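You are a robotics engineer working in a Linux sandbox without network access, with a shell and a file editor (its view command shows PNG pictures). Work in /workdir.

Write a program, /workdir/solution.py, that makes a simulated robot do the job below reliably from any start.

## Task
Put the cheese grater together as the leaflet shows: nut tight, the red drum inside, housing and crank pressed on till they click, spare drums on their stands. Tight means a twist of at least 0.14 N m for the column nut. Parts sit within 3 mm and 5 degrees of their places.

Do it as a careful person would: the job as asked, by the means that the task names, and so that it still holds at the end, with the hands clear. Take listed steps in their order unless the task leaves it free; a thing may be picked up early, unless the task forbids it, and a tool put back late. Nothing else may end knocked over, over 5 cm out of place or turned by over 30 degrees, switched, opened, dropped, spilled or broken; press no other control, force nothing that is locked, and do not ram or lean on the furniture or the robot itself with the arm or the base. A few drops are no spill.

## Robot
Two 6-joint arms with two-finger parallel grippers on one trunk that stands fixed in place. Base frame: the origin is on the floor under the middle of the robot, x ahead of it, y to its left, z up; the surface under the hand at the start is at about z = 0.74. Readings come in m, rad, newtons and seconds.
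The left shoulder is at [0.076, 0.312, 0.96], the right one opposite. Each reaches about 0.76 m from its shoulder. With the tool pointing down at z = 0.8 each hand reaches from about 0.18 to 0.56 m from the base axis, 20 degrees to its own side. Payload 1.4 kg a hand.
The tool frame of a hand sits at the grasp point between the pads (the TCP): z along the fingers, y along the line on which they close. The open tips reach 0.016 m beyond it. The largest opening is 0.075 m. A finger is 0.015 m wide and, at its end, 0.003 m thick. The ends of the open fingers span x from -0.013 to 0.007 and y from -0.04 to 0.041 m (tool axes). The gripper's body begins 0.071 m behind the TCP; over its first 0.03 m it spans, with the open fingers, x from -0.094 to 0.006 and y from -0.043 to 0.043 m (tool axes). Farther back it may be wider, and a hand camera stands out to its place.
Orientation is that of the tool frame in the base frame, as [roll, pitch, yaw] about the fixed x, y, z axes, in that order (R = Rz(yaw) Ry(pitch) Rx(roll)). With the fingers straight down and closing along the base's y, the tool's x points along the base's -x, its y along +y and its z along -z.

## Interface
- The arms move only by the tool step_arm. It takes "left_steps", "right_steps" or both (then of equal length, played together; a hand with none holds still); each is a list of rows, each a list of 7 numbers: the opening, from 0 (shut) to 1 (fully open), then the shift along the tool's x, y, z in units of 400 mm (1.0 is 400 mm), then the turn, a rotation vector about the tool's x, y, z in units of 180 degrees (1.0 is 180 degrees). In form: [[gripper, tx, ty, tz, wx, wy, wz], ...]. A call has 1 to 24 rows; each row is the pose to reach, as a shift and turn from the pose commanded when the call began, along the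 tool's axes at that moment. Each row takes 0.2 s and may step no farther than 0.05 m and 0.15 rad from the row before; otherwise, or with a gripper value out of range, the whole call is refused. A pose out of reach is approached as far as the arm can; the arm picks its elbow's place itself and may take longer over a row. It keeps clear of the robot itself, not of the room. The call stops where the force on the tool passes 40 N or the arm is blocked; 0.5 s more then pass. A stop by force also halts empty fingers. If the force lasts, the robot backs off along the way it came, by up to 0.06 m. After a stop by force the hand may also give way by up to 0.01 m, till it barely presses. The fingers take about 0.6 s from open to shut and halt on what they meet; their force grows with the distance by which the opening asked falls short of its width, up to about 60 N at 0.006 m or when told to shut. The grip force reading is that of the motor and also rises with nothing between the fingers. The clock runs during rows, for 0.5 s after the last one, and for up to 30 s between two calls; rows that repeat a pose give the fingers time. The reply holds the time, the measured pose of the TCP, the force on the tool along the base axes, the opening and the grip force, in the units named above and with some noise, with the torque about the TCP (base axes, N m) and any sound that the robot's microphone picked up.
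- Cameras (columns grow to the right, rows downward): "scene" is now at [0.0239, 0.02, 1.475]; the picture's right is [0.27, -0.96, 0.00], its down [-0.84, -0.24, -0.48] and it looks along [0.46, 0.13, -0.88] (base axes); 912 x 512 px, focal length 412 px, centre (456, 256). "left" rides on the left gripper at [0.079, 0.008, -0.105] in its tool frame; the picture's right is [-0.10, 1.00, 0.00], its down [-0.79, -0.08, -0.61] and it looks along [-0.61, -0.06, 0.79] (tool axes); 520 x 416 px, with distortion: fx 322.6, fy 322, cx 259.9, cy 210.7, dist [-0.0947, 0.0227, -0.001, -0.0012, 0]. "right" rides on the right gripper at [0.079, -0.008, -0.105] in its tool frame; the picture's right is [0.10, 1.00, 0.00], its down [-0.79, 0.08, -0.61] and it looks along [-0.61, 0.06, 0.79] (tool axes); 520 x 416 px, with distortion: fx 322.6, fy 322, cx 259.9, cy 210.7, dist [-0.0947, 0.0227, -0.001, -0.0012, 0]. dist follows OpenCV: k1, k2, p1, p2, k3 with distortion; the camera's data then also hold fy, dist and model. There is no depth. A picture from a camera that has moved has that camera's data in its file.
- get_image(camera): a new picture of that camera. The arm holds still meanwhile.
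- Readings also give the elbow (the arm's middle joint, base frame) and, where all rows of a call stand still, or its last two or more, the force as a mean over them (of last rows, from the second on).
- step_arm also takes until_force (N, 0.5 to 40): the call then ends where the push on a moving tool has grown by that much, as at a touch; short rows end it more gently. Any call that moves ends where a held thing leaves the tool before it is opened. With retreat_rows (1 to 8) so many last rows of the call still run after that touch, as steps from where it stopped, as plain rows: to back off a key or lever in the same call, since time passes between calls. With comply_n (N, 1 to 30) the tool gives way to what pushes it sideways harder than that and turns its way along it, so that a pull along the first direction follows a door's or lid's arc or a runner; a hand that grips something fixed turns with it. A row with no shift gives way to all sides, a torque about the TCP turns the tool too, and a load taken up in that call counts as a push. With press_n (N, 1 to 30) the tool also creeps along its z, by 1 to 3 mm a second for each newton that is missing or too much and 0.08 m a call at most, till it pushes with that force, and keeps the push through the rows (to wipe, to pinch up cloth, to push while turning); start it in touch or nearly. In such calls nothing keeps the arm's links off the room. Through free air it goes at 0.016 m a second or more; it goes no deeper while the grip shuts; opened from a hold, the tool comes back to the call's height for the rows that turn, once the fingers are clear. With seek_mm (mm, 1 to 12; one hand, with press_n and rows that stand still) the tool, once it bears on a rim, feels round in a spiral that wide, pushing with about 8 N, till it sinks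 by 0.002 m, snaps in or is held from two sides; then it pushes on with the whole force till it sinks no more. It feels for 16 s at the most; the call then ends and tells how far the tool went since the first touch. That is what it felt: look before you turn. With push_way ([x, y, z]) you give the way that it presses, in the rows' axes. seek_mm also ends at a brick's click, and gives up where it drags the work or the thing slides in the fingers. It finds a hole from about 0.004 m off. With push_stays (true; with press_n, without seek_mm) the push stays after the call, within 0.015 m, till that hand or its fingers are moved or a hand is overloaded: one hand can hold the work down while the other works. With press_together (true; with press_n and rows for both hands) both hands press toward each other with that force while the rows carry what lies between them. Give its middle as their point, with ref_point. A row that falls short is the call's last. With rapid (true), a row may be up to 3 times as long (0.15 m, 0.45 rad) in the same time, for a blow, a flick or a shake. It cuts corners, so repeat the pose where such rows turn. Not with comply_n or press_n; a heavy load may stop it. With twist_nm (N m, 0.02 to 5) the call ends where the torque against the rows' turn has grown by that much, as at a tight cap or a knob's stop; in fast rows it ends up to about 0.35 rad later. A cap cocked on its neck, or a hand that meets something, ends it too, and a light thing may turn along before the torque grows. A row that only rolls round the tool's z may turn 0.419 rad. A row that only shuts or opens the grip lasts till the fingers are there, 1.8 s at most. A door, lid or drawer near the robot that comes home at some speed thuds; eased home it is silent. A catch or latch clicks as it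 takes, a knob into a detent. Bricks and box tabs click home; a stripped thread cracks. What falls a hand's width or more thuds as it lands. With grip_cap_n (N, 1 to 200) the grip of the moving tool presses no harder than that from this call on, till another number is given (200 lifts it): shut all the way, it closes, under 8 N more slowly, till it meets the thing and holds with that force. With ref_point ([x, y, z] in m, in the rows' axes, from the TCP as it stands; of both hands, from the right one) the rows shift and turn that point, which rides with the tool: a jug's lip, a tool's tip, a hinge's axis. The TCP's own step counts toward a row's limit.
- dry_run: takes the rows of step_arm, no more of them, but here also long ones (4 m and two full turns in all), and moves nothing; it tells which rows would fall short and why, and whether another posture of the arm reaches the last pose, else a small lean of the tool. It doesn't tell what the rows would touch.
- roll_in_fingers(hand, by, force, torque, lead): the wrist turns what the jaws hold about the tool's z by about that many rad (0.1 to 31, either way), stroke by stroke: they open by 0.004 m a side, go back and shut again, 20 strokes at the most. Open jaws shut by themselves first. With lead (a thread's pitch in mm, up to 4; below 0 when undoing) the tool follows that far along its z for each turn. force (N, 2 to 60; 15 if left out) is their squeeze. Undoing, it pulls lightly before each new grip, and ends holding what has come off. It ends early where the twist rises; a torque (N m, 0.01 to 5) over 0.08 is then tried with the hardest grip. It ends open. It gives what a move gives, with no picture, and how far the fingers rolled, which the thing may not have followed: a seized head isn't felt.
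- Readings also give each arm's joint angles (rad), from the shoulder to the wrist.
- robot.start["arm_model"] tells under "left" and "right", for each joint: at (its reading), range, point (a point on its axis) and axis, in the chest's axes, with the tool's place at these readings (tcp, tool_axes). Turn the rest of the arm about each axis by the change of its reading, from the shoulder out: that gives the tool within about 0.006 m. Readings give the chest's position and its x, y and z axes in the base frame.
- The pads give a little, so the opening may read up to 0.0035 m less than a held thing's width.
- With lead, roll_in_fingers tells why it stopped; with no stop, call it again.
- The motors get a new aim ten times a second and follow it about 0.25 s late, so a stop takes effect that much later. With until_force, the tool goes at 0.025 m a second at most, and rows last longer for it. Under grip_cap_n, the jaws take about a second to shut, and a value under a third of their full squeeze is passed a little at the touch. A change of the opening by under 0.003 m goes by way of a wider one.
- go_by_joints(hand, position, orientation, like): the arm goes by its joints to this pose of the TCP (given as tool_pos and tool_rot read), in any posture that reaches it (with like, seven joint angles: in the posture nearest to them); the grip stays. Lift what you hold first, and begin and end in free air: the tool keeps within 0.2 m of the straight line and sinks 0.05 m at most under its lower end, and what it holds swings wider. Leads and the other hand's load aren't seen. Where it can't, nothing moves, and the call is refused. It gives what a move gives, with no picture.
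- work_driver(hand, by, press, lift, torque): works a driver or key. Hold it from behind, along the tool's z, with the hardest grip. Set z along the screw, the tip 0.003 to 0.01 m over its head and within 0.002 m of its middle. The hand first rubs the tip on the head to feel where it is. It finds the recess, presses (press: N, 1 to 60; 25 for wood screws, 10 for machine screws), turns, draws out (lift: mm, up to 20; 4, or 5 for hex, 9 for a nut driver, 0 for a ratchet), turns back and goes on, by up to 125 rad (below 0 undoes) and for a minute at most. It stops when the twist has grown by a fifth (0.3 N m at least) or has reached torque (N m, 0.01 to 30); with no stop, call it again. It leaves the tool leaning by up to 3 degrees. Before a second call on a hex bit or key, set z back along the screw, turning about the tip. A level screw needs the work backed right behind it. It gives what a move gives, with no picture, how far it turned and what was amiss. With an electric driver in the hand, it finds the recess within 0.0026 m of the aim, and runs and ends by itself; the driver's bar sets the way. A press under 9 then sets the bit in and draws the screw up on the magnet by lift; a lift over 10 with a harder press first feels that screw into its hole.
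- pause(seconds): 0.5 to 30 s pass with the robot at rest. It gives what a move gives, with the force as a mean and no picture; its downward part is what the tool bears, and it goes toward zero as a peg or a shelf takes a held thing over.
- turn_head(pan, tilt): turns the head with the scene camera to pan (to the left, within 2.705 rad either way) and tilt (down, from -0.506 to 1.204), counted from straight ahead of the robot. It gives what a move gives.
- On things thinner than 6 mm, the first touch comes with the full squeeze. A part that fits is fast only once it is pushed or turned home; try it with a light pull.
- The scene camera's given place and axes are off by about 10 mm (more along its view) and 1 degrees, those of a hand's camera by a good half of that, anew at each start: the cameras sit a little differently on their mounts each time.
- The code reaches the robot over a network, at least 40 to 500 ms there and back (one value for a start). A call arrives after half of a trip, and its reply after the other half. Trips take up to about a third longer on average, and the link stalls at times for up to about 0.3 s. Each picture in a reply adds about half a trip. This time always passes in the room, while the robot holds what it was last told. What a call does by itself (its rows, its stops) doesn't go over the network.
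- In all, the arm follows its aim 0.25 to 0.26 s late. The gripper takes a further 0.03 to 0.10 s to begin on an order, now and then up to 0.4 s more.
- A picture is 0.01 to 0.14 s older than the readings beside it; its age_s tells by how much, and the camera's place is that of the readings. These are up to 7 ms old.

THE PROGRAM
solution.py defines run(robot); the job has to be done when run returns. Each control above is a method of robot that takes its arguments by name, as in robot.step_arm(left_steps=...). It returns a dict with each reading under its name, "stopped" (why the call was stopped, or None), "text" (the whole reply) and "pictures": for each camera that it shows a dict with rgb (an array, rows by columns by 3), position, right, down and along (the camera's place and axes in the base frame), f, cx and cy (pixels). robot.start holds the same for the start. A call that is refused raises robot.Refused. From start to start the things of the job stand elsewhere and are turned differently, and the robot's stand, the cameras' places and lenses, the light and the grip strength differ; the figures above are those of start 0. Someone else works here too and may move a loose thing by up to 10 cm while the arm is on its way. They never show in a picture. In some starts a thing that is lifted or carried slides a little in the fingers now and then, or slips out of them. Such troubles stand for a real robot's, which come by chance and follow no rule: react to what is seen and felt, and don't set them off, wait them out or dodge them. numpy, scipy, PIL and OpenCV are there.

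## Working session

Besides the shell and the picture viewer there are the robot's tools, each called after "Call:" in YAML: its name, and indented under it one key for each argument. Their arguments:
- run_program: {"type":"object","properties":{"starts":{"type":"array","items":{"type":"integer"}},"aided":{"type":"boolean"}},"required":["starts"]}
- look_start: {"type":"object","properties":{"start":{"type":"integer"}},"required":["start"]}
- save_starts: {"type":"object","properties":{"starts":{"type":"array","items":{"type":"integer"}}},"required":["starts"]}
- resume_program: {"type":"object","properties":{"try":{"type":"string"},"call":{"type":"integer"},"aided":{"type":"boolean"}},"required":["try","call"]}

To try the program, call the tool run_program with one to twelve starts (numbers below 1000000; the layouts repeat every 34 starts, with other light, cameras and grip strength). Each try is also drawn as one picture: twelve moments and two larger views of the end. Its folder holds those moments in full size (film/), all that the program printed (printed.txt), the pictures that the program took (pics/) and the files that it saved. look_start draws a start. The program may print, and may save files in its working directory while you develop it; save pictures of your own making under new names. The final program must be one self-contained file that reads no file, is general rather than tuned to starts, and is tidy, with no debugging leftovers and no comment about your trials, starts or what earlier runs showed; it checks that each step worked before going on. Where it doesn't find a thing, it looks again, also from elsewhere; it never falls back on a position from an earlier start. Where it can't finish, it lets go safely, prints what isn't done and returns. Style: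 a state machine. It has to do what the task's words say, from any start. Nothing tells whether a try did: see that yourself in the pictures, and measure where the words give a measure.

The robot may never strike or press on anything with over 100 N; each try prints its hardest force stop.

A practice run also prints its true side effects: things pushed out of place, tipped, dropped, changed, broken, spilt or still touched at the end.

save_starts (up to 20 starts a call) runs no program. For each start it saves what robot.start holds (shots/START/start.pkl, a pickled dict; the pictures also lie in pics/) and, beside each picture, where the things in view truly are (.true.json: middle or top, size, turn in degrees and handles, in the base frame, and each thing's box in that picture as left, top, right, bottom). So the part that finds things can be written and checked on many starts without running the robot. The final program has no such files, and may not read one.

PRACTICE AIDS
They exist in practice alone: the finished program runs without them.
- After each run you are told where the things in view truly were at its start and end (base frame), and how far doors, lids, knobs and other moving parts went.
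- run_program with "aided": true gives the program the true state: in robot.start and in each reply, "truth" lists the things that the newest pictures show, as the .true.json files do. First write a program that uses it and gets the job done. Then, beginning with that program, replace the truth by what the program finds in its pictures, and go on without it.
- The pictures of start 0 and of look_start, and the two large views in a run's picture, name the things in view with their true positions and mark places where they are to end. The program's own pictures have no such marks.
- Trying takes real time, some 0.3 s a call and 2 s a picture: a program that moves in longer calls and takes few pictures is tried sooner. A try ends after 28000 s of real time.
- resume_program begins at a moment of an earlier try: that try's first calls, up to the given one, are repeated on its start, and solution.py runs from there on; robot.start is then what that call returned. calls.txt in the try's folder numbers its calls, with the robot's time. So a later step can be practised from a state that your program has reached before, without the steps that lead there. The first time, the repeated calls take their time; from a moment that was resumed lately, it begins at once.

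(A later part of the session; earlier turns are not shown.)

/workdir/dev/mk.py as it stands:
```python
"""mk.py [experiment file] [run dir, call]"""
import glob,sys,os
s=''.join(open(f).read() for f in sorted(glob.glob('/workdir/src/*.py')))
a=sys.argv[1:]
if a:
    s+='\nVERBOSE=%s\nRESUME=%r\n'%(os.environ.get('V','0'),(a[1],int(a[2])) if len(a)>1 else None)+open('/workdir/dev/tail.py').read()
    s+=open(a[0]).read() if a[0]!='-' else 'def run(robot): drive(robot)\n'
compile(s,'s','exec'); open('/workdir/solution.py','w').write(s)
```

View /workdir/v/a.png

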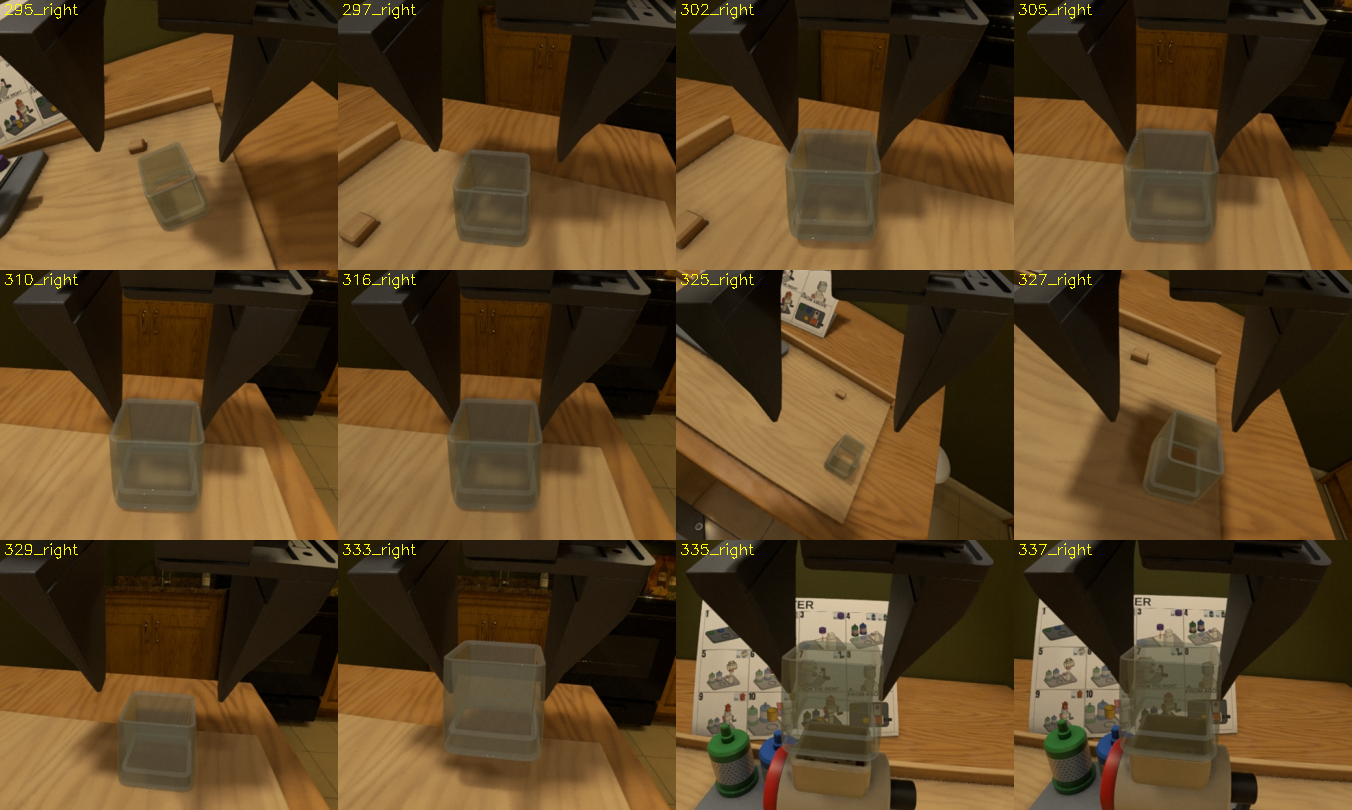

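```bash
cd /workdir && cat src/h_world.py
```

```text
# ----------------------------------------------------------------------------
# The room as the cameras show it
# ----------------------------------------------------------------------------

SEARCH_ORDER = ["red drum", "green drum", "blue drum", "pusher", "cup", "nut", "crank", "housing", "column", "chute"]
SLIDE = spread(np.array([1, 1, 0]), np.array([0, 0, 0.4]))
SHOVE = spread(np.array([8, 8, 0]), np.array([0, 0, 6]))
FAINT, FAIR, PLAIN = 0.62, 0.81, 0.9


class Thing(Frame):
    """A part or a fixture. It is known once found, with some match, and seated once it has been fitted."""

    def __init__(self, belief, name, kind, colour=PALE):
        super().__init__(belief, None, np.eye(4), spread(0, 0))
        self.name, self.kind, self.colour = name, kind, colour
        self.known = self.seated = False
        self.match = 0.0

    @property
    def plainly_seen(self):
        return self.known and self.match > PLAIN

    @property
    def middle(self):
        return apply(self.T, self.kind.mesh.middle)


class World:
    """Finds things in pictures and keeps their poses, and the arms' errors, up to date."""

    HAND_ROWS, CLARITY = 336, 0.42
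    STEPS = TABLE + np.array([[12], [26]]) * MM

    def __init__(self, start):
        self.belief = Belief()
        self.arms = [Arm(self.belief, hand, start) for hand in HANDS]
        self.head = Camera(self.belief, "scene", None, np.eye(4), spread(0, 0))
        self.base, self.board = Thing(self.belief, "base", BASE, GREY), Thing(self.belief, "board", BOARD)
        self.leaflet, self.deck = Thing(self.belief, "leaflet", LEAFLET), Thing(self.belief, "robot's deck", DECK)
        self.deck.put(None, np.eye(4), spread(3, 0.2))
        self.deck.known = True
        self.table = np.array([[0.12, -0.85], [0.9, 0.85]])
        self.clutter = np.zeros((0, 2))
        self.shaft_turn = 0.0
        self.parts = {name: Thing(self.belief, name, step.kind, step.colour) for name, step in KIT.items()}

    @property
    def things(self):
        return [t for t in (self.base, self.board, self.leaflet, self.deck, *self.parts.values()) if t.known]

    @property
    def loose(self):
        return [self.parts[name] for name in SEARCH_ORDER if self.parts[name].parent is None]

    def other(self, arm):
        return self.arms[1 - self.arms.index(arm)]

    def support(self, part):
        return self.parts.get(KIT[part.name].support, self.base)

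    def seat(self, part):
        """Where a part belongs, in the axes of its support."""
        step = KIT[part.name]
        return inv(KIT[step.support].seat) @ step.seat if step.support in KIT else step.seat

    def home(self, part):
        return self.support(part).T @ self.seat(part)

    def way(self, part):
        return self.base.T[:3, :3] @ KIT[part.name].way

    def nearest_home(self, part):
        """Of the poses in which a part is at its place, the one that is nearest to it."""
        D, fold = inv(self.home(part)) @ part.T, 0 if part.kind is CRANK else part.kind.fold
        roll = np.arctan2(D[1, 0] - D[0, 1], D[0, 0] + D[1, 1])
        return self.home(part) @ pose(R=rot(EZ * (roll - wrap(fold * roll) / fold if fold else roll)))

    def misfit(self, part):
        """By how many mm and degrees a part is off its place."""
        T = self.nearest_home(part)
        return norm(apply(T, part.kind.mesh.middle) - part.middle) / MM, norm(gap(T, part.T)[3:]) / DEG

    def short(self, part):
        """How far a part has yet to go along its way."""
        return gap(part.T, self.home(part))[:3] @ self.way(part)

    def engaged(self, part):
        """Whether a part has entered its seat."""
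        d = gap(part.T, self.nearest_home(part))
        entered = -0.012 < self.short(part) < KIT[part.name].stroke - 2 * MM
        return entered and norm(np.cross(d[:3], self.way(part))) < 5 * MM and norm(d[3:]) < 10 * DEG

    def fix(self, part):
        """From now on a part rides on its support, whose seat places it better than a picture does."""
        support = self.support(part)
        part.put(support, inv(support.T) @ self.nearest_home(part), spread(0.8, 0.5))
        part.seated = True

    def bare(self, pts):
        """How far points on the board are from its blocks and cradles."""
        return cKDTree(self.clutter).query(pts[:, :2])[0] if len(self.clutter) else np.ones(len(pts))

    def aim_head(self, picture):
        axes = np.column_stack([picture["right"], picture["down"], picture["along"]])
        self.head.local = pose(picture["position"], Rotation.from_matrix(axes).as_matrix())
        self.head.loosen(spread(np.array([7, 7, 14]), 0.8), self.head.T)

    def view(self, camera, picture):
        return View.of(picture, camera, None if camera is self.head else self.HAND_ROWS)

    def screens(self, camera, thing=None):
        """The meshes that may hide a thing from a camera, in that camera's axes."""
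        meshes = [(t.kind.mesh, shifted(t.T, -3 * MM * EZ * (t is self.board))) for t in self.things
                  if t is not thing and t.colour != CLEAR]
        meshes += [pair for arm in self.arms for pair in arm.meshes(arm.camera is camera)]
        back = inv(camera.T)
        return [(mesh, back @ T) for mesh, T in meshes]

    def beside(self, pts):
        """How far some points are beside the board and the base, which are the two steps in the ground."""
        return np.array([t.kind.solids[0].beside(apply(inv(t.T), pts)) for t in (self.board, self.base)])

    def ground(self, thing, p):
        """How the ground may bear a thing near a point: pairs of a tilt and the height of its lowest point."""
        if thing.name not in KIT:
            return [(np.eye(3), TABLE + 14 * MM * (thing is self.base))]
        ring = np.array([rot(EZ * k * np.pi / 12) @ EX for k in range(24)])
        heights = np.where(self.beside(p + thing.kind.mesh.radius * ring) < 0, self.STEPS, TABLE).max(0)
        downhill = (heights.mean() - heights) @ ring
        propped = (rot(16 * DEG * np.cross(EZ, unit(downhill))), heights.min())
        return [(np.eye(3), height) for height in np.unique(heights)] + [propped] * (norm(downhill) > MM)

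    def off_ground(self, thing, T):
        """How far a part in some pose would reach into the ground or float above it."""
        if thing.name not in KIT:
            return 0.0
        pts = apply(T, thing.kind.mesh.vertices)
        return abs(min(pts[:, 2].min() - TABLE, np.maximum(self.beside(pts), pts[:, 2] - self.STEPS).min()))

    def unlikely(self, thing, T):
        return 0.1 * ramp(self.off_ground(thing, T), 3 * MM, 10 * MM)

    def land(self, view, part):
        """Moves a part along the line of sight, which a far view leaves in doubt, till it rests on the ground."""
        shifts = np.linspace(-0.025, 0.025, 34)[:, None] * unit(part.middle - view.T[:3, 3])
        costs = [self.off_ground(part, shifted(part.T, shift)) + 0.1 * norm(shift) for shift in shifts]
        part.local = shifted(part.T, shifts[np.argmin(costs)])

    def fit(self, view, thing, mover, slack):
        A, J = thing.seen_from(view.camera)
        J = np.vstack([J, self.belief.rows(view.camera.lens.slot)])
        doubt = self.belief.doubt(J) + J[:, mover.slot] @ slack @ J[:, mover.slot].T
        return Fit(view, thing.kind, A, doubt, self.screens(view.camera, thing)), J

    def likeness(self, view, colour):
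        """How much each pixel looks like a colour, from 0 to 1."""
        light, red, yellow = view.colours()
        if colour not in (PALE, CLEAR, DARK):
            return np.exp(-0.5 * (((red - colour[0]) / colour[2]) ** 2 + ((yellow - colour[1]) / colour[3]) ** 2))
        plain = ramp(red, -0.4, -0.3) * ramp(np.abs(yellow - 1.8 * red), 0.4, 0.25)
        if colour == DARK:
            return plain * ramp(light, -0.45, -0.85) * ramp(red, 0.12, 0.02)
        if colour == PALE:
            return plain * ramp(red, -0.02, -0.08) * ramp(light, -1.3, -0.8)
        return plain * ramp(red + 0.08 * self.over_board(view, 0.012), 0.065, 0.03) * ramp(red, -0.18, -0.12)

    def over_board(self, view, margin):
        back = inv(self.board.T)
        return view.mask(TABLE + 0.02, lambda p: BOARD.solids[0].beside(apply(back, p)) < margin).astype(np.float32)

    def merit(self, view, thing, fit):
        """How well a fit shows a thing, by its edges and its colour; 0 if it is not to be believed."""
        if not fit.telling or fit.surprise() > 40:
            return 0.0
        uv = [] if thing.colour in (PALE, CLEAR, GREY) else paint_pixels(view, thing.kind, fit.A, fit.screens)
        paint = sample(self.likeness(view, thing.colour), uv).mean() if len(uv) > 5 else 1.0
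        return fit.quality * (1 + 0.5 * paint) * (fit.quality > self.CLARITY + 0.18 * (paint < 0.15))

    def track(self, view, thing, motions=(), about=None, mover=None, least=0.0):
        """Learns from a thing where it is expected, or where one of some unseen motions has taken it.

        The motions are its own, or those of a mover that it rides on.
        True: seen, with more than the least merit; False: not there; None: out of sight.
        """
        mover = mover or thing
        slacks = [spread(0, 0)] + [mover.slack(motion, about) for motion in motions]
        fits = [self.fit(view, thing, mover, slack) for slack in slacks]
        merits = np.array([self.merit(view, thing, fit) for fit, _ in fits])
        if merits.max() <= least:
            return False if fits[0][0].telling else None
        middles = np.array([apply(fit.A, thing.kind.mesh.middle) for fit, _ in fits])
        jumps = ramp(np.linalg.norm(middles - middles[0], axis=1), 3 * MM, 6 * MM)
        best = np.argmax(np.where(merits > least, merits - 0.075 * np.arange(len(fits)) - 0.12 * jumps, -np.inf))
        fit, J = fits[best]
        before = view.camera.lens.error
        self.belief.cov[mover.slot, mover.slot] += slacks[best]
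        self.belief.learn(J, *fit.evidence())
        change = view.camera.lens.error - before
        view.focal, view.centre = view.focal + change[0], view.centre + change[1:]
        return True

    def missing(self, view, thing):
        """Whether a view shows that a thing is not where it is expected."""
        fit = self.fit(view, thing, thing, spread(1, 1))[0]
        return fit.telling and not self.merit(view, thing, fit)

    def track_base(self, view, least=0.0):
        """Follows the base, which slides when pushed, by its own edges or else by those of what is built on it."""
        built = [part for part in (self.parts["column"], self.parts["housing"]) if part.seated]
        verdicts = (self.track(view, thing, [9 * SLIDE, 120 * SLIDE], self.base.T, self.base, least)
                    for thing in (self.base, *built))
        return next((seen for seen in verdicts if seen is not None), None)

    def track_fitted(self, view, part):
        """Follows a part that has been let go of near its seat, into which it may have dropped."""
        motions = [spread(3, 3), spread(8, 8)]
        if self.track(view, part, motions, pose(part.middle)):
            return True
        T = self.nearest_home(part)
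        fit = Fit(view, part.kind, inv(view.T) @ T, spread(1, 1), self.screens(view.camera, part))
        if self.merit(view, part, fit) < FAIR:
            return False
        part.local = T
        return self.track(view, part, motions, pose(part.middle))

    def shaft_vote(self, view):
        """What a view tells of the red drum's hexagon: a complex number whose angle is six times its turn."""
        drum = self.parts["red drum"]
        T = inv(view.T) @ pose(drum.T[:3, 3], frame_z(drum.T[:3, 2], self.home(drum)[:3, 0]))
        turns, screens = np.arange(12) * np.pi / 36, self.screens(view.camera, drum)
        fits = [Fit(view, SHAFT, T @ pose(R=rot(EZ * turn)), spread(0.6, 0), screens) for turn in turns]
        return np.mean([fit.quality for fit in fits] * np.exp(6j * turns))

    def follow_crank(self, view):
        """Once on its shaft, the crank swings down by its own weight; this finds how far it has got."""
        crank = self.parts["crank"]
        fall = np.arctan2(-crank.T[2, 1], -crank.T[2, 0])
        if abs(fall) < 10 * DEG or not self.engaged(crank) or any(arm.load is crank for arm in self.arms):
            return
        A, screens = inv(view.T) @ crank.T, self.screens(view.camera, crank)
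        doubt = both(A) @ spread(1.5, np.array([1, 1, 5])) @ both(A).T
        rolls = [pose(R=rot(EZ * roll)) for roll in np.sign(fall) * np.arange(0, abs(fall) + 0.4, 0.2)]
        merits = [self.merit(view, crank, Fit(view, CRANK, A @ roll, doubt, screens)) for roll in rolls]
        crank.local = crank.local @ rolls[np.argmax(merits) * (max(merits) > merits[0] + 0.15)]
        crank.loosen(spread(0, 5 * EZ), crank.T)

    def balance(self, view):
        """Takes the board's wood as this camera's reference for colours."""
        grid = np.stack(np.meshgrid(np.linspace(-0.41, 0.41, 50), np.linspace(-0.15, 0.14, 20), 0.012), -1)
        pts = apply(inv(view.T) @ self.board.T, grid.reshape(-1, 3))
        pts = pts[view.shows(view.project(pts)) & (pts[:, 2] > 0)]
        for mesh, T in self.screens(view.camera, self.board):
            pts = pts[~mesh.hides(T, pts)]
        if len(pts) > 60:
            view.camera.cast = np.median(sample(view.tone, view.project(pts)), 0)

    def open_ground(self, view, thing, near=None, reach=0.0):
        """Mask of the pixels in which a thing that lies on the table could show."""
        low, high = self.table.copy()
        if self.board.known:
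            (low if thing is self.leaflet else high)[0] = self.board.T[0, 3] + (0.15 if thing is self.leaflet else 0.25)
        mask = view.mask(TABLE + 0.03, lambda p: ((p[..., :2] > low - 0.02) & (p[..., :2] < high)).all(-1))
        if near is not None:
            radius = reach + 1.5 * thing.kind.mesh.radius
            mask &= view.mask(near[2], lambda p: np.linalg.norm(p - near, axis=2) < radius)
        for mesh, T in self.screens(view.camera, thing):
            if mesh is not BOARD.mesh and (mesh is not BASE.mesh or thing.colour == PALE):
                corners = apply(T, mesh.vertices)[mesh.triangles]
                for triangle in np.round(view.project(corners[corners[..., 2].min(1) > 0.01])).astype(np.int32):
                    cv2.fillConvexPoly(mask, triangle, 0)
        return mask

    def sightings(self, view, thing, near=None, reach=0.0):
        """Scored poses of a thing lying on the table, from patches of its colour and from its outline."""
        kind = thing.kind
        far = norm(near - view.T[:3, 3]) if near is not None else 1.2 * (view.T[2, 3] - TABLE)
        radius = kind.mesh.radius * view.focal[0] / far
        n = int(np.clip(round(radius / 28), 1, 4))
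        view, radius = view.shrunk(n), radius / n
        like = self.likeness(view, thing.colour) * self.open_ground(view, thing, near, reach)
        if thing.name in KIT and near is None:
            like = like * (0.4 + 0.6 * self.over_board(view, 0.08))
        patches = cv2.GaussianBlur(like, (0, 0), 0.35 * radius) - 0.8 * cv2.GaussianBlur(like, (0, 0), radius)
        peaks, weakest = [] if near is None else [view.pixel(near)], max(0.04, 0.25 * patches.max())
        while len(peaks) < 5 and patches.max() > weakest and (near is None or reach):
            peaks.append(np.array(cv2.minMaxLoc(patches)[3]))
            cv2.circle(patches, peaks[-1].tolist(), int(0.9 * radius), 0, -1)
        screens, back, found = self.screens(view.camera, thing), inv(view.T), []
        shifts = square(int(0.75 * radius) + 2, 2)
        ways = [R for R in kind.ways_to_lie() if thing.name in KIT or R[0, 1] > 0.6]
        for peak in peaks:
            for (tilt, floor), R in product(self.ground(thing, view.on_plane(peak, TABLE + 0.03)), ways):
                R = tilt @ R
                height = apply(kind.laid(R, EZ, floor), kind.mesh.middle)[2]
                A = back @ kind.laid(R, view.on_plane(peak, height), floor)
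                contour, paint = Contour(view, kind, A, screens, 70), paint_pixels(view, kind, A, screens)[:60]
                if contour.count >= 8 and len(paint) >= 5:
                    score = view.match(*contour.pixels(A), shifts) + 0.5 * sample(like, paint + shifts[:, None]).mean(1)
                    T = kind.laid(R, view.on_plane(peak + shifts[score.argmax()], height), floor)
                    found.append((score.max() * min(1, 0.6 + 0.6 * contour.share) - self.unlikely(thing, T), T))
        return sorted(found, key=lambda pair: -pair[0]), view, like

    def resting_doubt(self, thing, T):
        """How freely a thing may lie, about its middle: on the base or near a step it may be propped up."""
        ground = self.ground(thing, apply(T, thing.kind.mesh.middle))
        if len(ground) > 1 or ground[0][1] > TABLE + 0.02:
            return spread(np.array([7, 7, 6]), np.array([10, 10, 7]))
        slack = 2.0 if thing.name in KIT else 0.0
        return spread(np.array([6, 6, slack]), np.array([slack, slack, 6]))

    def find(self, view, thing, near=None, reach=0.0, least=FAINT):
        """Searches a picture, anywhere or near a point, for a thing on the table that matches so well at least."""
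        found, small, like = self.sightings(view, thing, near, reach)
        screens, best = self.screens(view.camera, thing), (least, None)
        for T in [T for _, T in found[:8]] + [thing.T] * thing.known:
            middle = apply(T, thing.kind.mesh.middle)
            to_camera = both(view.T).T @ carry(T[:3, 3] - middle)
            doubt = to_camera @ self.resting_doubt(thing, T) @ to_camera.T
            fit = Fit(view, thing.kind, inv(view.T) @ T, doubt, screens)
            paint = paint_pixels(small, thing.kind, fit.A, screens)
            if fit.visible and len(paint) >= 5 and fit.quality > self.CLARITY:
                score = (fit.quality + 0.6 * sample(like, paint).mean()) * min(1, 0.6 + 0.6 * fit.contour.share)
                T = view.T @ fit.A
                usual = T[2, :3] @ thing.kind.rests[0][2] > 0.9
                best = max(best, (score + 0.04 * usual - self.unlikely(thing, T), T), key=lambda pair: pair[0])
        if best[1] is None:
            return False
        thing.put(view.camera, inv(view.T) @ best[1], spread(0, 0))
        thing.ride_on(None)
        thing.loosen(self.resting_doubt(thing, thing.T), pose(thing.middle))
        thing.known, thing.match = True, best[0]
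        self.track(view, thing)
        if view.camera is self.head and thing.name in KIT:
            self.land(view, thing)
        return True

    def find_table(self, view):
        """Finds the corners of the reddish table top around the board."""
        light, red, yellow = view.colours()
        board = self.over_board(view, 0.02).astype(np.uint8)
        wood = ((red > 0.11) & (red < 0.35) & (yellow > 0.1) & (light > -0.55)).astype(np.uint8)
        labels = cv2.connectedComponents(cv2.morphologyEx(wood | board, cv2.MORPH_OPEN, np.ones((7, 7))))[1]
        top = view.on_plane(np.argwhere(labels == np.median(labels[board > 0]))[::20, ::-1], TABLE)
        self.table = np.percentile(top[:, :2], [0.2, 99.8], axis=0)

    def find_base(self, view, near=None):
        """Finds the base, which fixes the room's level."""
        base = self.base
        if not self.find(view, base, near, 0.12, FAIR):
            return False
        base.put(None, BASE.laid(frame_z(EZ, base.T[:3, 0]), base.middle, TABLE + 14 * MM), 9 * SHOVE)
        return self.track(view, base, least=FAIR)

    def find_fixtures(self, view):
        """Finds the base, then the board under it, the table and the leaflet."""
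        within_reach = view.mask(TABLE, lambda p: (np.abs(p[..., :2] - [0.42, 0]) < [0.13, 0.35]).all(-1))
        view.camera.cast = np.median(view.tone[within_reach > 0], 0)
        found = self.find_base(view)
        self.board.put(self.base, pose([0, -0.055, -0.012]), spread(4 * (EX + EY), 0.3 * EZ))
        found = found and self.track(view, self.board, [spread(45 * (EX + EY), EZ)], self.board.T)
        self.base.known = self.board.known = bool(found)
        if found:
            self.board.ride_on(None)
            self.balance(view)
            self.find_table(view)
            self.find(view, self.leaflet)
        return self.base.known
```

```bash
cd /workdir && cat src/f_track.py; cat dev/tail.py dev/e5.py dev/replay.py
```

```text
# ----------------------------------------------------------------------------
# Fitting a shape to the edges in a picture
# ----------------------------------------------------------------------------

class Contour:
    """The edge points that a shape shows when it stands at A in a camera's axes."""

    def __init__(self, view, kind, A, screens=(), most=320):
        mesh = kind.mesh
        self.view, self.pitch = view, 3.0
        per_pixel = max(norm(apply(A, mesh.middle)), 0.1) / view.focal[0]
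        i, rim = mesh.outline(inv(A)[:3, 3], self.pitch * per_pixel)
        pts = apply(A, mesh.points[i])
        keep = view.shows(view.project(pts)) & (pts[:, 2] > 0.02)
        if keep.sum() > 2 * most:
            self.pitch = max(self.pitch, mesh.spacing / per_pixel) * keep.sum() / (2 * most)
            few = mesh.rank[i] < mesh.spacing / (self.pitch * per_pixel)
            i, rim, pts, keep = i[few], rim[few], pts[few], keep[few]
        bare = ~mesh.hides(A, pts)
        keep &= bare
        for screen, B in screens:
            keep[keep] = ~screen.hides(B, pts[keep])
        self.points, self.tangents, self.rim = mesh.points[i[keep]], mesh.tangents[i[keep]], rim[keep]
        self.count, self.share = int(keep.sum()), keep.sum() / max(bare.sum(), 1)

    def pixels(self, A):
        """Where the points fall in the picture, and the directions across the contour there."""
        pts = apply(A, self.points)
        uv = self.view.project(pts)
        along = unit(self.view.project(pts + 1e-4 * self.tangents @ A[:3, :3].T) - uv)
        return uv, along[:, ::-1] * [1, -1]

    def slopes(self, A):
        """How each pixel moves with the shape's shift and turn and with the lens errors."""
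        pts = apply(A, self.points)
        uv = self.view.project(pts)
        shift = np.moveaxis(self.view.project(pts + 1e-5 * np.eye(3)[:, None]) - uv, 0, 2) / 1e-5
        turn = np.cross((pts - A[:3, 3])[:, None], shift)
        zoom = ((uv - self.view.centre) / self.view.focal)[..., None]
        return np.concatenate([shift, turn, zoom, np.broadcast_to(np.eye(2), (len(uv), 2, 2))], 2)


def paint_pixels(view, kind, A, screens=()):
    """Pixels at which a shape that stands at A in the camera's axes shows its own colour."""
    pts, normals = kind.paint
    pts = apply(A, pts[(normals * unit(inv(A)[:3, 3] - pts)).sum(1) > 0.25])
    pts = pts[view.shows(view.project(pts)) & (pts[:, 2] > 0.02)]
    for screen, B in [(kind.mesh, A), *screens]:
        pts = pts[~screen.hides(B, pts)]
    return view.project(pts)


class Fit:
    """The pose near a guess that best explains a picture's edges, and how well it does."""

    FEWEST = 14

    def __init__(self, view, kind, guess, doubt, screens=()):
        self.view, self.kind, self.guess, self.screens = view, kind, guess, screens
        self.doubt = doubt if len(doubt) == 9 else block_diag(doubt, np.zeros((3, 3)))
        self.step, self.quality = np.zeros(9), 0.0
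        self.contour = Contour(view, kind, guess, screens)
        if not self.visible:
            return
        slopes = self.contour.slopes(guess)
        blur = np.sqrt(np.einsum("nai,ij,naj->", slopes, self.doubt, slopes) / (2 * len(slopes)))
        if blur > 2.5:
            self.search(slopes)
        for sigma in (3.5, 2.3, 1.5, 1.0) if blur > 2 else (2.3, 1.5, 1.0) if blur > 1 else (1.5, 1.0):
            if self.step.any():
                self.contour = Contour(view, kind, self.A, screens)
            if self.visible:
                self.refine(sigma)

    @property
    def A(self):
        return nudged(self.guess, self.step[:6])

    @property
    def visible(self):
        return self.contour.count >= self.FEWEST

    @property
    def telling(self):
        """Whether enough of the shape is in sight to tell if it is there."""
        return self.visible and (self.contour.share >= 0.3 or self.contour.count >= 120)

    def search(self, slopes):
        """Tries shifts in the picture, together with the most doubtful other motions."""
        mean = slopes.mean(0)
        cov = mean @ self.doubt @ mean.T + np.eye(2)
        follow = self.doubt @ mean.T @ np.linalg.inv(cov)
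        sizes, ways = np.linalg.eigh(self.doubt - follow @ mean @ self.doubt)
        root = ways * np.sqrt(np.maximum(sizes, 0))
        _, sizes, ways = np.linalg.svd((slopes - mean).reshape(-1, 9) @ root / np.sqrt(len(slopes)), False)
        counts = np.minimum(np.round(sizes[:3] * 0.45), (4, 2, 1)).astype(int)
        trials = np.stack(np.meshgrid(*[np.arange(-n, n + 1) * 2.4 / (n + 0.7) for n in counts]), -1).reshape(-1, 3)
        reach = int(min(3.2 * np.sqrt(cov.diagonal().max()), 60))
        shifts = square(reach, 2 if reach < 30 else 3)
        far = (shifts @ np.linalg.inv(cov) * shifts).sum(1)
        shifts, far = shifts[far < 12], far[far < 12]
        best, stride = -np.inf, 1 + self.contour.count // 200
        for trial in trials[(trials ** 2).sum(1) < 7]:
            step = root @ ways[:3].T @ trial
            uv, normal = self.contour.pixels(nudged(self.guess, step[:6]))
            score = self.view.match(uv[::stride], normal[::stride], shifts) - 0.004 * (far + trial @ trial)
            if score.max() > best:
                best, self.step = score.max(), step + follow @ shifts[score.argmax()]

    def refine(self, sigma):
        A, start = self.A, self.step
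        uv, normal = self.contour.pixels(A)
        J = np.einsum("na,nai->ni", normal, self.contour.slopes(A))
        offsets, strengths = self.view.edges_across(uv, normal, int(2.5 * sigma + 2))
        beside = rivals(uv, normal, self.contour.pitch)
        drawn = np.r_[start[:6], 0, 0, 0]
        for _ in range(4):
            miss, trust = pull(offsets - (J @ (self.step - drawn))[:, None], strengths, beside, sigma)
            weighted = J.T * (trust / sigma ** 2)
            self.H, self.b = weighted @ J, weighted @ (1.3 * miss + J @ self.step)
            self.step = self.doubt @ np.linalg.solve(np.eye(9) + self.H @ self.doubt, self.b)
        offsets = offsets - (J @ (self.step - drawn))[:, None]
        self.quality = float((strengths * np.exp(-0.5 * offsets ** 2)).max(1).mean())

    def evidence(self):
        """The normal equations of the fit, weakened by what the shape's model cannot be trusted for."""
        middle = apply(self.A, self.contour.points.mean(0))
        away = carry(self.A[:3, 3] - middle) @ both(frame_z(middle))
        floor = away @ spread(0.1 + norm(middle) * np.array([0.6, 0.6, 4.0]), np.array([0.35, 0.35, 0.15])) @ away.T
        soften = np.linalg.inv(np.eye(9) + self.H @ block_diag(self.kind.roughness ** 2 * floor, np.zeros((3, 3))))
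        return soften @ self.H, soften @ self.b

    def surprise(self):
        """Squared number of deviations by which the fit disagrees with the guess."""
        H, b = self.evidence()
        step = np.linalg.lstsq(H[:6, :6], b[:6], rcond=1e-7)[0]
        return float(step @ np.linalg.solve(np.eye(9) + H @ self.doubt, b)[:6])

# ---- dev harness ----
import pickle, io, time, traceback, os, sys
np.set_printoptions(precision=1,suppress=True,linewidth=200)
_G=globals()
_TN={'base':'grater base','column':'grater column','nut':'column nut','green drum':'fine drum','blue drum':'medium drum','red drum':'coarse drum','housing':'grater housing','crank':'grater crank','chute':'feed chute','pusher':'food pusher','cup':'catch cup'}
_OUT=[None]
def say(*a):
    if _OUT[0] is None: _OUT[0]=open('o.txt','w')
    _OUT[0].write(' '.join(map(str,a))+'\n'); _OUT[0].flush()
def _named():
    d={k:v for k,v in _G.items() if isinstance(v,Kind) or (isinstance(v,type) and v.__module__==Kind.__module__)}
    for k,v in list(d.items()):
        if isinstance(v,Kind) and v in GRASPS: d['grasps '+k]=GRASPS[v]
    return d
class _P(pickle.Pickler):
    def __init__(s,f): super().__init__(f); s.ids={id(v):k for k,v in _named().items()}
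    def persistent_id(s,o): return 'robot' if isinstance(o,Rec) else s.ids.get(id(o))
def dump(o,path):
    with open(path,'wb') as f: _P(f).dump(o)
def load(path,robot=None):
    u=pickle.Unpickler(open(path,'rb')); d=_named(); d['robot']=robot
    class U(pickle.Unpickler):
        def persistent_load(s,k): return d[k]
    return U(open(path,'rb')).load()
class Rec:
    def __init__(s,r,n=0): s.r=r; s.start=r.start; s.Refused=r.Refused; s.n=n; s.f=open('log.pkl','wb'); s.truth={}; s.last=r.start; s.job=None; pickle.dump(('start',n,{},r.start),s.f)
    def after(s):
        if s.job and os.path.exists('w%03d.pkl'%s.n): dump(s.job.world,'a%03d.pkl'%s.n)
    def __getattr__(s,name):
        def f(**kw):
            s.after(); r=getattr(s.r,name)(**kw); s.n+=1
            pickle.dump((name,s.n,kw,r),s.f); s.f.flush()
            if name=='get_image':
                s.truth={t['name']:t for t in (r.get('truth') or [])} if not isinstance(r.get('truth'),dict) else {t['name']:t for t in r['truth']['things']}
                if s.job: dump(s.job.world,'w%03d.pkl'%s.n)
                say('  #%d pic %s'%(s.n,kw['camera']))
            else:
                s.last=r
                notes=[l for l in r['text'].split('\n') if l and not l.startswith(('left_','right_','chest','head','clock','right joints','left joints','stop'))]
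                if notes or r['stopped']: say('  #%d NOTE'%s.n,r['stopped'],notes)
            return r
        return f
def _hook(rec):
    tr,fit,find,settle=World.track,World.fit,World.find,Driver.settle
    def fit2(w,v,t,m,sl):
        r=fit(w,v,t,m,sl)
        if not sl.any(): _G['_FS']=[]
        _G['_FS'].append(((w.merit(v,t,r[0]) or r[0].quality-2)-.075*len(_G['_FS']),r[0])); _G['_FIT']=max(_G['_FS'],key=lambda p:p[0])[1]
        return r
    def terr(t):
        e=rec.truth.get(_TN.get(t.name)); return '' if e is None else 'err %s tilt %.1f/%d'%((t.middle-e['centre'])*1e3,np.arccos(np.clip(t.T[2,2],-1,1))/DEG,e['tilt'])
    def tr2(w,v,t,*a,**k):
        r=tr(w,v,t,*a,**k); f=_G['_FIT']
        if r is not None and (r is False or VERBOSE or t is rec.job.part): say('     %s %s q%.2f n%d s%.0f d%s %s'%(t.name,r,f.quality,f.contour.count,f.surprise(),np.r_[f.step[:3]*1e3,f.step[3:6]/DEG],terr(t)))
        return r
    def find2(w,v,t,*a,**k):
        r=find(w,v,t,*a,**k); say('     find',t.name,r,'%.2f'%t.match,terr(t) if r else ''); return r
    def settle2(d,arm,T,*a,**k):
        n=rec.n; r=settle(d,arm,T,*a,**k); g=gap(arm.tool.T,T)
        if VERBOSE: say('  settle',rec.n-n,g[:3]*1e3,g[3:]/DEG,'drag',arm.drag.ravel()*1e3)
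        return r
    adv,twist,height,glide=Joint.advance,Wrench.stroke,Wrench.stands_proud,Joint.push
    def adv2(j,*a,**k): adv(j,*a,**k); st(j,'to %.0f'%(a[0]*1e3))
    def twist2(w,*a):
        r=twist(w,*a); say('   twist %.2f'%r); return r
    def height2(w):
        r=height(w); say('   height %.1f'%w.world.misfit(w.nut)[0],r); tru('nut'); return r
    def glide2(j,f,r=0.):
        glide(j,f,r); st(j,'push %.0f roll %.0f'%(f[-1],np.ravel(r)[-1]/DEG))
    Joint.advance,Wrench.stroke,Wrench.stands_proud,Joint.push=adv2,twist2,height2,glide2
    rub=Joint.rub
    def rub2(j): rub(j); st(j,'rub')
    Joint.rub=rub2
    ih=Job.is_home
    def ih2(job):
        p=job.part; say('   misfit %.1f mm %.1f deg'%job.world.misfit(p),'in base',(inv(job.world.base.T)@p.T)[:3,3]*1e3); tru(p.name,'base'); return ih(job)
    Job.is_home=ih2
    sv=World.shaft_vote
    def sv2(w,v):
        z=sv(w,v); say('   shaft vote %.3f %.1f'%(abs(z),np.angle(z)/6/DEG)); return z
    World.shaft_vote=sv2
    _G['print']=lambda *a: say('PRINT',*a)
    World.track,World.fit,World.find,Driver.settle=tr2,fit2,find2,settle2
def drive(robot,stop=None):
    rec=Rec(robot,RESUME[1] if RESUME else 0); _hook(rec); _G['REC']=rec
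    if RESUME:
        job,name=load('/workdir/runs/%s/s%03d.pkl'%RESUME,rec); state=getattr(job,name)
    else: job=Job(rec); state=job.survey
    rec.job=job; t0=time.time()
    try:
        while state:
            dump((job,state.__name__),'s%03d.pkl'%rec.n)
            say('== #%d t=%.0f real=%.0f mem=%d,cpu=%.0f %s %s'%(rec.n,rec.last.get('clock',0),time.time()-t0,__import__('resource').getrusage(0).ru_maxrss>>10,time.process_time(),state.__name__,job.part.name if job.part else ''))
            if stop and stop(job,state): break
            name=state.__name__; state=job.step(state) if hasattr(job,'step') else state()
            if name=='plan' and job.transfer: t=job.transfer; say('   plan',t.arm.hand,'tilt %.0f'%(np.arccos(-(job.part.T@t.grasp)[2,2])/DEG),'at',t.grasp[:3,3]*1e3,'w',t.width,'seat',t.target.seat,'cost %.1f'%t.cost)
    except Exception: say(traceback.format_exc())
    rec.after(); return job
def st(j,tag):
    a=j.arm; o=[j.height()]; d=gap(j.support.T@j.goal,j.part.T); say('   >',tag,'#%d'%REC.n,'h %.1f'%(o[0]*1e3),d[:3]*1e3,d[3:]/DEG,'F',REC.last[a.hand+'_ft_force'],'w',a.width,*([] if not getattr(j,'prop',None) else ['P',gap(j.prop.hand_at(0),j.prop.arm.tool.T)[:3]*1e3,REC.last[j.prop.arm.hand+'_ft_force']]))
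def tru(*ns):
    for n in ns:
        e=REC.truth.get(_TN[n])
        if e: say('   truth',n,e['centre'],e['yaw'],e['tilt'])
def run(robot): drive(robot,lambda j,s:j.mishaps>=5)
"""replay.py 'run globs' [part] : replays pick..first dab with present code, prints error of the part relative to its support"""
import sys; A=sys.argv[1:]; sys.argv=['x']
exec(open('/workdir/dev/show.py').read())
import re as _re
class Stop(Exception): pass
class Play:
    class Refused(Exception): pass
    def __init__(s,L,n,end): s.L,s.n,s.end=L,n,end; s.last=[L[k][3] for k in sorted(L) if k<=n and L[k][0]!='get_image'][-1]; s.tr={}
    def __getattr__(s,name):
        def f(**kw):
            if name=='get_image':
                while s.L[s.n+1][0]!='get_image' or s.L[s.n+1][2]!=kw:
                    s.n+=1
                    if s.n>=s.end: raise Stop
                    if s.L[s.n][0]!='get_image':
                        s.last=s.L[s.n][3]
                        for a in s.job.world.arms: a.read(s.last)
                s.n+=1; r=s.L[s.n][3]; tr=r.get('truth') or []; tr=tr['things'] if isinstance(tr,dict) else tr; s.tr={t['name']:t for t in tr}
                return r
            if s.n>=s.end: raise Stop
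            want='grip_cap_n' in kw
            if want:
                while 'grip_cap_n' not in s.L[s.n+1][2] and s.L[s.n+1][0]!='get_image': s.n+=1
            if s.L[s.n+1][0]!='get_image' and ('grip_cap_n' in s.L[s.n+1][2])==want: s.n+=1; s.last=s.L[s.n][3]
            return s.last
        return f
Planner.path=lambda s,a,g,w:[g]
def cases(globs):
    for r in sorted(x for g in globs.split(',') for x in glob.glob(f'/workdir/runs/{g}*')):
        pick=None; state=None
        for l in open(r+'/o.txt'):
            m=_re.match(r'== #(\d+) .*cpu=\d+ (\w+) ?(.*)',l)
            if m:
                state=m[2]
                if state=='pick': pick=(int(m[1]),m[3])
            m=_re.match(r'  #(\d+) pic',l)
            if m and state=='fit' and pick and ' pic '+hand in l: yield os.path.basename(r),pick[0],int(m[1]),pick[1]; pick=None
            if l.startswith('   plan'): hand=l.split()[1]
def replay(r,n,end):
    if r not in _LC: _LC.clear(); _LC[r]=calls(r)
    P=Play(_LC[r],n,end); job,name=load(f'/workdir/runs/{r}/s{n:03d}.pkl',P); P.job=job; st=getattr(job,name)
    try:
        while st.__name__ in ('pick','carry','fit'): st=st()
    except Stop: pass
    except Mishap as m: return job,P,str(m)
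    return job,P,None
if __name__=='__main__':
  E={}
  for r,n,end,part in cases(A[0]):
    if len(A)>1 and part not in A[1].split(','): continue
    job,P,bad=replay(r,n,end); W=job.world; p=job.part
    if bad or TN[part] not in P.tr: print(r,n,part,bad); continue
    e=(p.middle-P.tr[TN[part]]['centre']-offset(r,end,W))*1e3; E.setdefault(part,[]).append((r[-2:],e))
  for k,v in E.items():
    e=np.array([x[1] for x in v]); print(k,'mean',e.mean(0),'sd',e.std(0),' '.join('%s:%s'%(a,','.join('%.1f'%x for x in b)) for a,b in v if np.abs(b-np.median(e,0)).max()>1.3))
```

```bash
cd /workdir && cp solution.py /workdir/dev/clean_039.py && python3 dev/mk.py dev/e5.py && tail -2 solution.py
```

```text
        if e: say('   truth',n,e['centre'],e['yaw'],e['tilt'])
def run(robot): drive(robot,lambda j,s:j.mishaps>=5)
```

Call:
run_program:
  starts: [332,334,339]
  aided: true

```text
start 332: the program ran to its end; ended at 793 s after 338 calls; force stops 0; side effects: none; picture: runs/040_start332/film.png
truly, at the start (base frame, m): grater column middle [0.508, -0.233, 0.795], turned -90.0 degrees; coarse drum middle [0.357, 0.182, 0.784], turned 74.0 degrees; fine drum middle [0.447, 0.324, 0.802], turned -163.0 degrees; medium drum middle [0.447, 0.223, 0.802], turned 19.0 degrees; feed chute middle [0.434, -0.398, 0.779], turned -166.0 degrees; food pusher middle [0.316, 0.288, 0.793], turned -59.0 degrees; catch cup middle [0.535, 0.355, 0.778], turned 69.0 degrees; column nut middle [0.35, -0.115, 0.761], turned 20.0 degrees; grater housing middle [0.532, -0.346, 0.801], turned -90.0 degrees; grater crank middle [0.349, -0.266, 0.763], turned 0.0 degrees; grater board middle [0.447, -0.038, 0.759], turned -90.0 degrees; grater base middle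 [0.502, -0.038, 0.768], turned -90.0 degrees
truly, at the end (base frame, m): grater column middle [0.506, -0.093, 0.809], turned -90.0 degrees; coarse drum middle [0.465, -0.098, 0.883], turned 180.0 degrees; fine drum middle [0.545, 0.057, 0.816], turned 158.0 degrees; medium drum middle [0.546, -0.014, 0.816], turned -47.0 degrees; feed chute middle [0.465, -0.093, 0.946], turned -90.0 degrees; food pusher middle [0.465, -0.093, 0.955], turned -90.0 degrees; catch cup middle [0.465, -0.015, 0.792], turned -72.0 degrees; column nut middle [0.547, -0.094, 0.781], turned 39.0 degrees; grater housing middle [0.465, -0.096, 0.881], turned -90.0 degrees; grater crank middle [0.469, -0.162, 0.857], turned -3.0 degrees; green napkin middle [0.4, 0.633, 0.76], its own corners [[0.421, 0.618, 0.74], [0.383, 0.512, 0.741], [0.446, 0.593, 0.751], [0.382, 0.777, 0.741]], 18% lying open

start 334: the program ran to its end; ended at 837 s after 343 calls; force stops 0; side effects: none; picture: runs/040_start334/film.png
truly, at the start (base frame, m): grater column middle [0.426, -0.326, 0.795], turned 166.0 degrees; coarse drum middle [0.357, 0.332, 0.784], turned 74.0 degrees; fine drum middle [0.29, 0.462, 0.802], turned 127.0 degrees; medium drum middle [0.559, 0.503, 0.802], turned -143.0 degrees; feed chute middle [0.4, -0.205, 0.779], turned 137.0 degrees; food pusher middle [0.449, 0.579, 0.781], turned -87.0 degrees; catch cup middle [0.345, 0.572, 0.766], turned -19.0 degrees; column nut middle [0.259, -0.074, 0.749], turned -8.0 degrees; grater housing middle [0.566, -0.237, 0.801], turned 46.0 degrees; grater crank middle [0.35, -0.116, 0.763], turned 0.0 degrees; green napkin middle [0.399, 0.783, 0.76], its own corners [[0.421, 0.768, 0.74], [0.383, 0.663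, 0.741], [0.446, 0.743, 0.751], [0.382, 0.927, 0.741]], 18% lying open
truly, at the end (base frame, m): grater column middle [0.507, 0.057, 0.809], turned -90.0 degrees; coarse drum middle [0.466, 0.052, 0.883], turned -180.0 degrees; fine drum middle [0.547, 0.208, 0.816], turned -77.0 degrees; medium drum middle [0.547, 0.137, 0.816], turned 124.0 degrees; feed chute middle [0.466, 0.057, 0.946], turned 90.0 degrees; food pusher middle [0.467, 0.057, 0.955], turned -91.0 degrees; catch cup middle [0.467, 0.135, 0.792], turned -122.0 degrees; column nut middle [0.549, 0.057, 0.781], turned -85.0 degrees; grater housing middle [0.467, 0.054, 0.881], turned -90.0 degrees; grater crank middle [0.47, -0.013, 0.856], turned -3.0 degrees

start 339: the program ran to its end; ended at 1081 s after 399 calls; force stops 0; side effects: none; picture: runs/040_start339/film.png
truly, at the start (base frame, m): grater column middle [0.441, -0.069, 0.795], turned 73.0 degrees; coarse drum middle [0.307, 0.332, 0.784], turned 4.0 degrees; fine drum middle [0.276, 0.218, 0.802], turned 170.0 degrees; medium drum middle [0.507, 0.431, 0.802], turned 77.0 degrees; feed chute middle [0.293, -0.34, 0.774], turned -167.0 degrees; catch cup middle [0.416, 0.397, 0.778], turned 130.0 degrees; column nut middle [0.457, -0.261, 0.761], turned -4.0 degrees; grater housing middle [0.448, -0.183, 0.801], turned 11.0 degrees; grater crank middle [0.299, -0.116, 0.763], turned 0.0 degrees; grater board middle [0.397, 0.112, 0.759], turned -90.0 degrees; grater base middle [0.452, 0.112, 0.768], turned -90.0 degrees; grater leaflet middle [0.748, 0.127, 0.873], turned -82.0 degrees
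truly, at the end (base frame, m): grater column middle [0.458, 0.057, 0.809], turned -90.0 degrees; coarse drum middle [0.417, 0.052, 0.883], turned 179.0 degrees; fine drum middle [0.497, 0.208, 0.816], turned 150.0 degrees; medium drum middle [0.497, 0.137, 0.816], turned 27.0 degrees; feed chute middle [0.417, 0.057, 0.946], turned -90.0 degrees; food pusher middle [0.417, 0.057, 0.955], turned 91.0 degrees; catch cup middle [0.416, 0.136, 0.792], turned 58.0 degrees; column nut middle [0.499, 0.057, 0.781], turned 98.0 degrees; grater housing middle [0.417, 0.054, 0.881], turned -90.0 degrees; grater crank middle [0.42, -0.012, 0.856], turned -3.0 degrees; green napkin middle [0.35, 0.783, 0.76], its own corners [[0.371, 0.768, 0.74], [0.333, 0.662, 0.741], [0.396, 0.743, 0.751], [0.332, 0.927, 0.741]], 18% lying open
```

```bash
cd /workdir && python3 dev/sum.py
```

```text
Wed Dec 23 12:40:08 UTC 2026
#### 040_start332
 #0 | COL#24 r10 (0.3,0.3) d2 | NUT#44 r18 (0.9,0.5) d1 | GRE#127 l20 [#130 the green drum is not where it was.] search l20 (0.3,0.3) d1 | BLU#154 l30 (1.5,0.6) d1 | HOU#173 r20 <snap> (1.2,1.2) d2 | RED#197 l34 (2.2,0.5) d5 | CRA#226 r2 <snap> (1.2,0.9) d1 | CHU#260 r21 (0.7,0.3) d1 | PUS#281 r70 (1.1,2.4) d8 | CUP#316 l40 (1.2,0.4) d1 | #334 [#337 The grater is assembled.] t= 790
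#### 040_start334
 #0 | COL#25 r29 (0.9,0.8) d2 | NUT#43 l21 (0.4,0.7) d1 | GRE#128 l0 (0.9,0.4) d1 | BLU#148 l20 (1.0,0.5) d1 | HOU#166 r20* l29 <snap> (1.3,1.2) d2 | RED#205 l10 (1.8,0.8) d5 | CRA#235 r1 <snap> (1.2,0.6) d1 | CHU#266 l40 (3.0,1.1) (1.2,0.6) d1 | PUS#293 l30 (1.2,3.8) d6 | CUP#316 l40 (1.0,0.5) d2 | #339 [#342 The grater is assembled.] t= 834
#### 040_start339
 #0 | COL#24 r10* l1 (1.1,0.2) d2 | NUT#57 r25 (0.4,0.5) d1 | GRE#148 l0 (1.1,0.5) d1 | BLU#166 l0 (0.9,0.5) d1 | HOU#183 r30 <snap> (1.0,2.4) d2 | RED#205 l20 (1.8,0.3) d6 | CRA#234 r1 [#241 the crank is not where it was.] search r19* r1 <snap> (1.5,1.1) d1 | CHU#300 r26 (1.3,0.3) d2 | PUS#326 l14 (1.4,0.6) d5 | CUP#351 l40 [#357 a pose was out of reach.] search l50 (0.6,0.5) d1 | #395 [#398 The grater is assembled.] t= 1078
```

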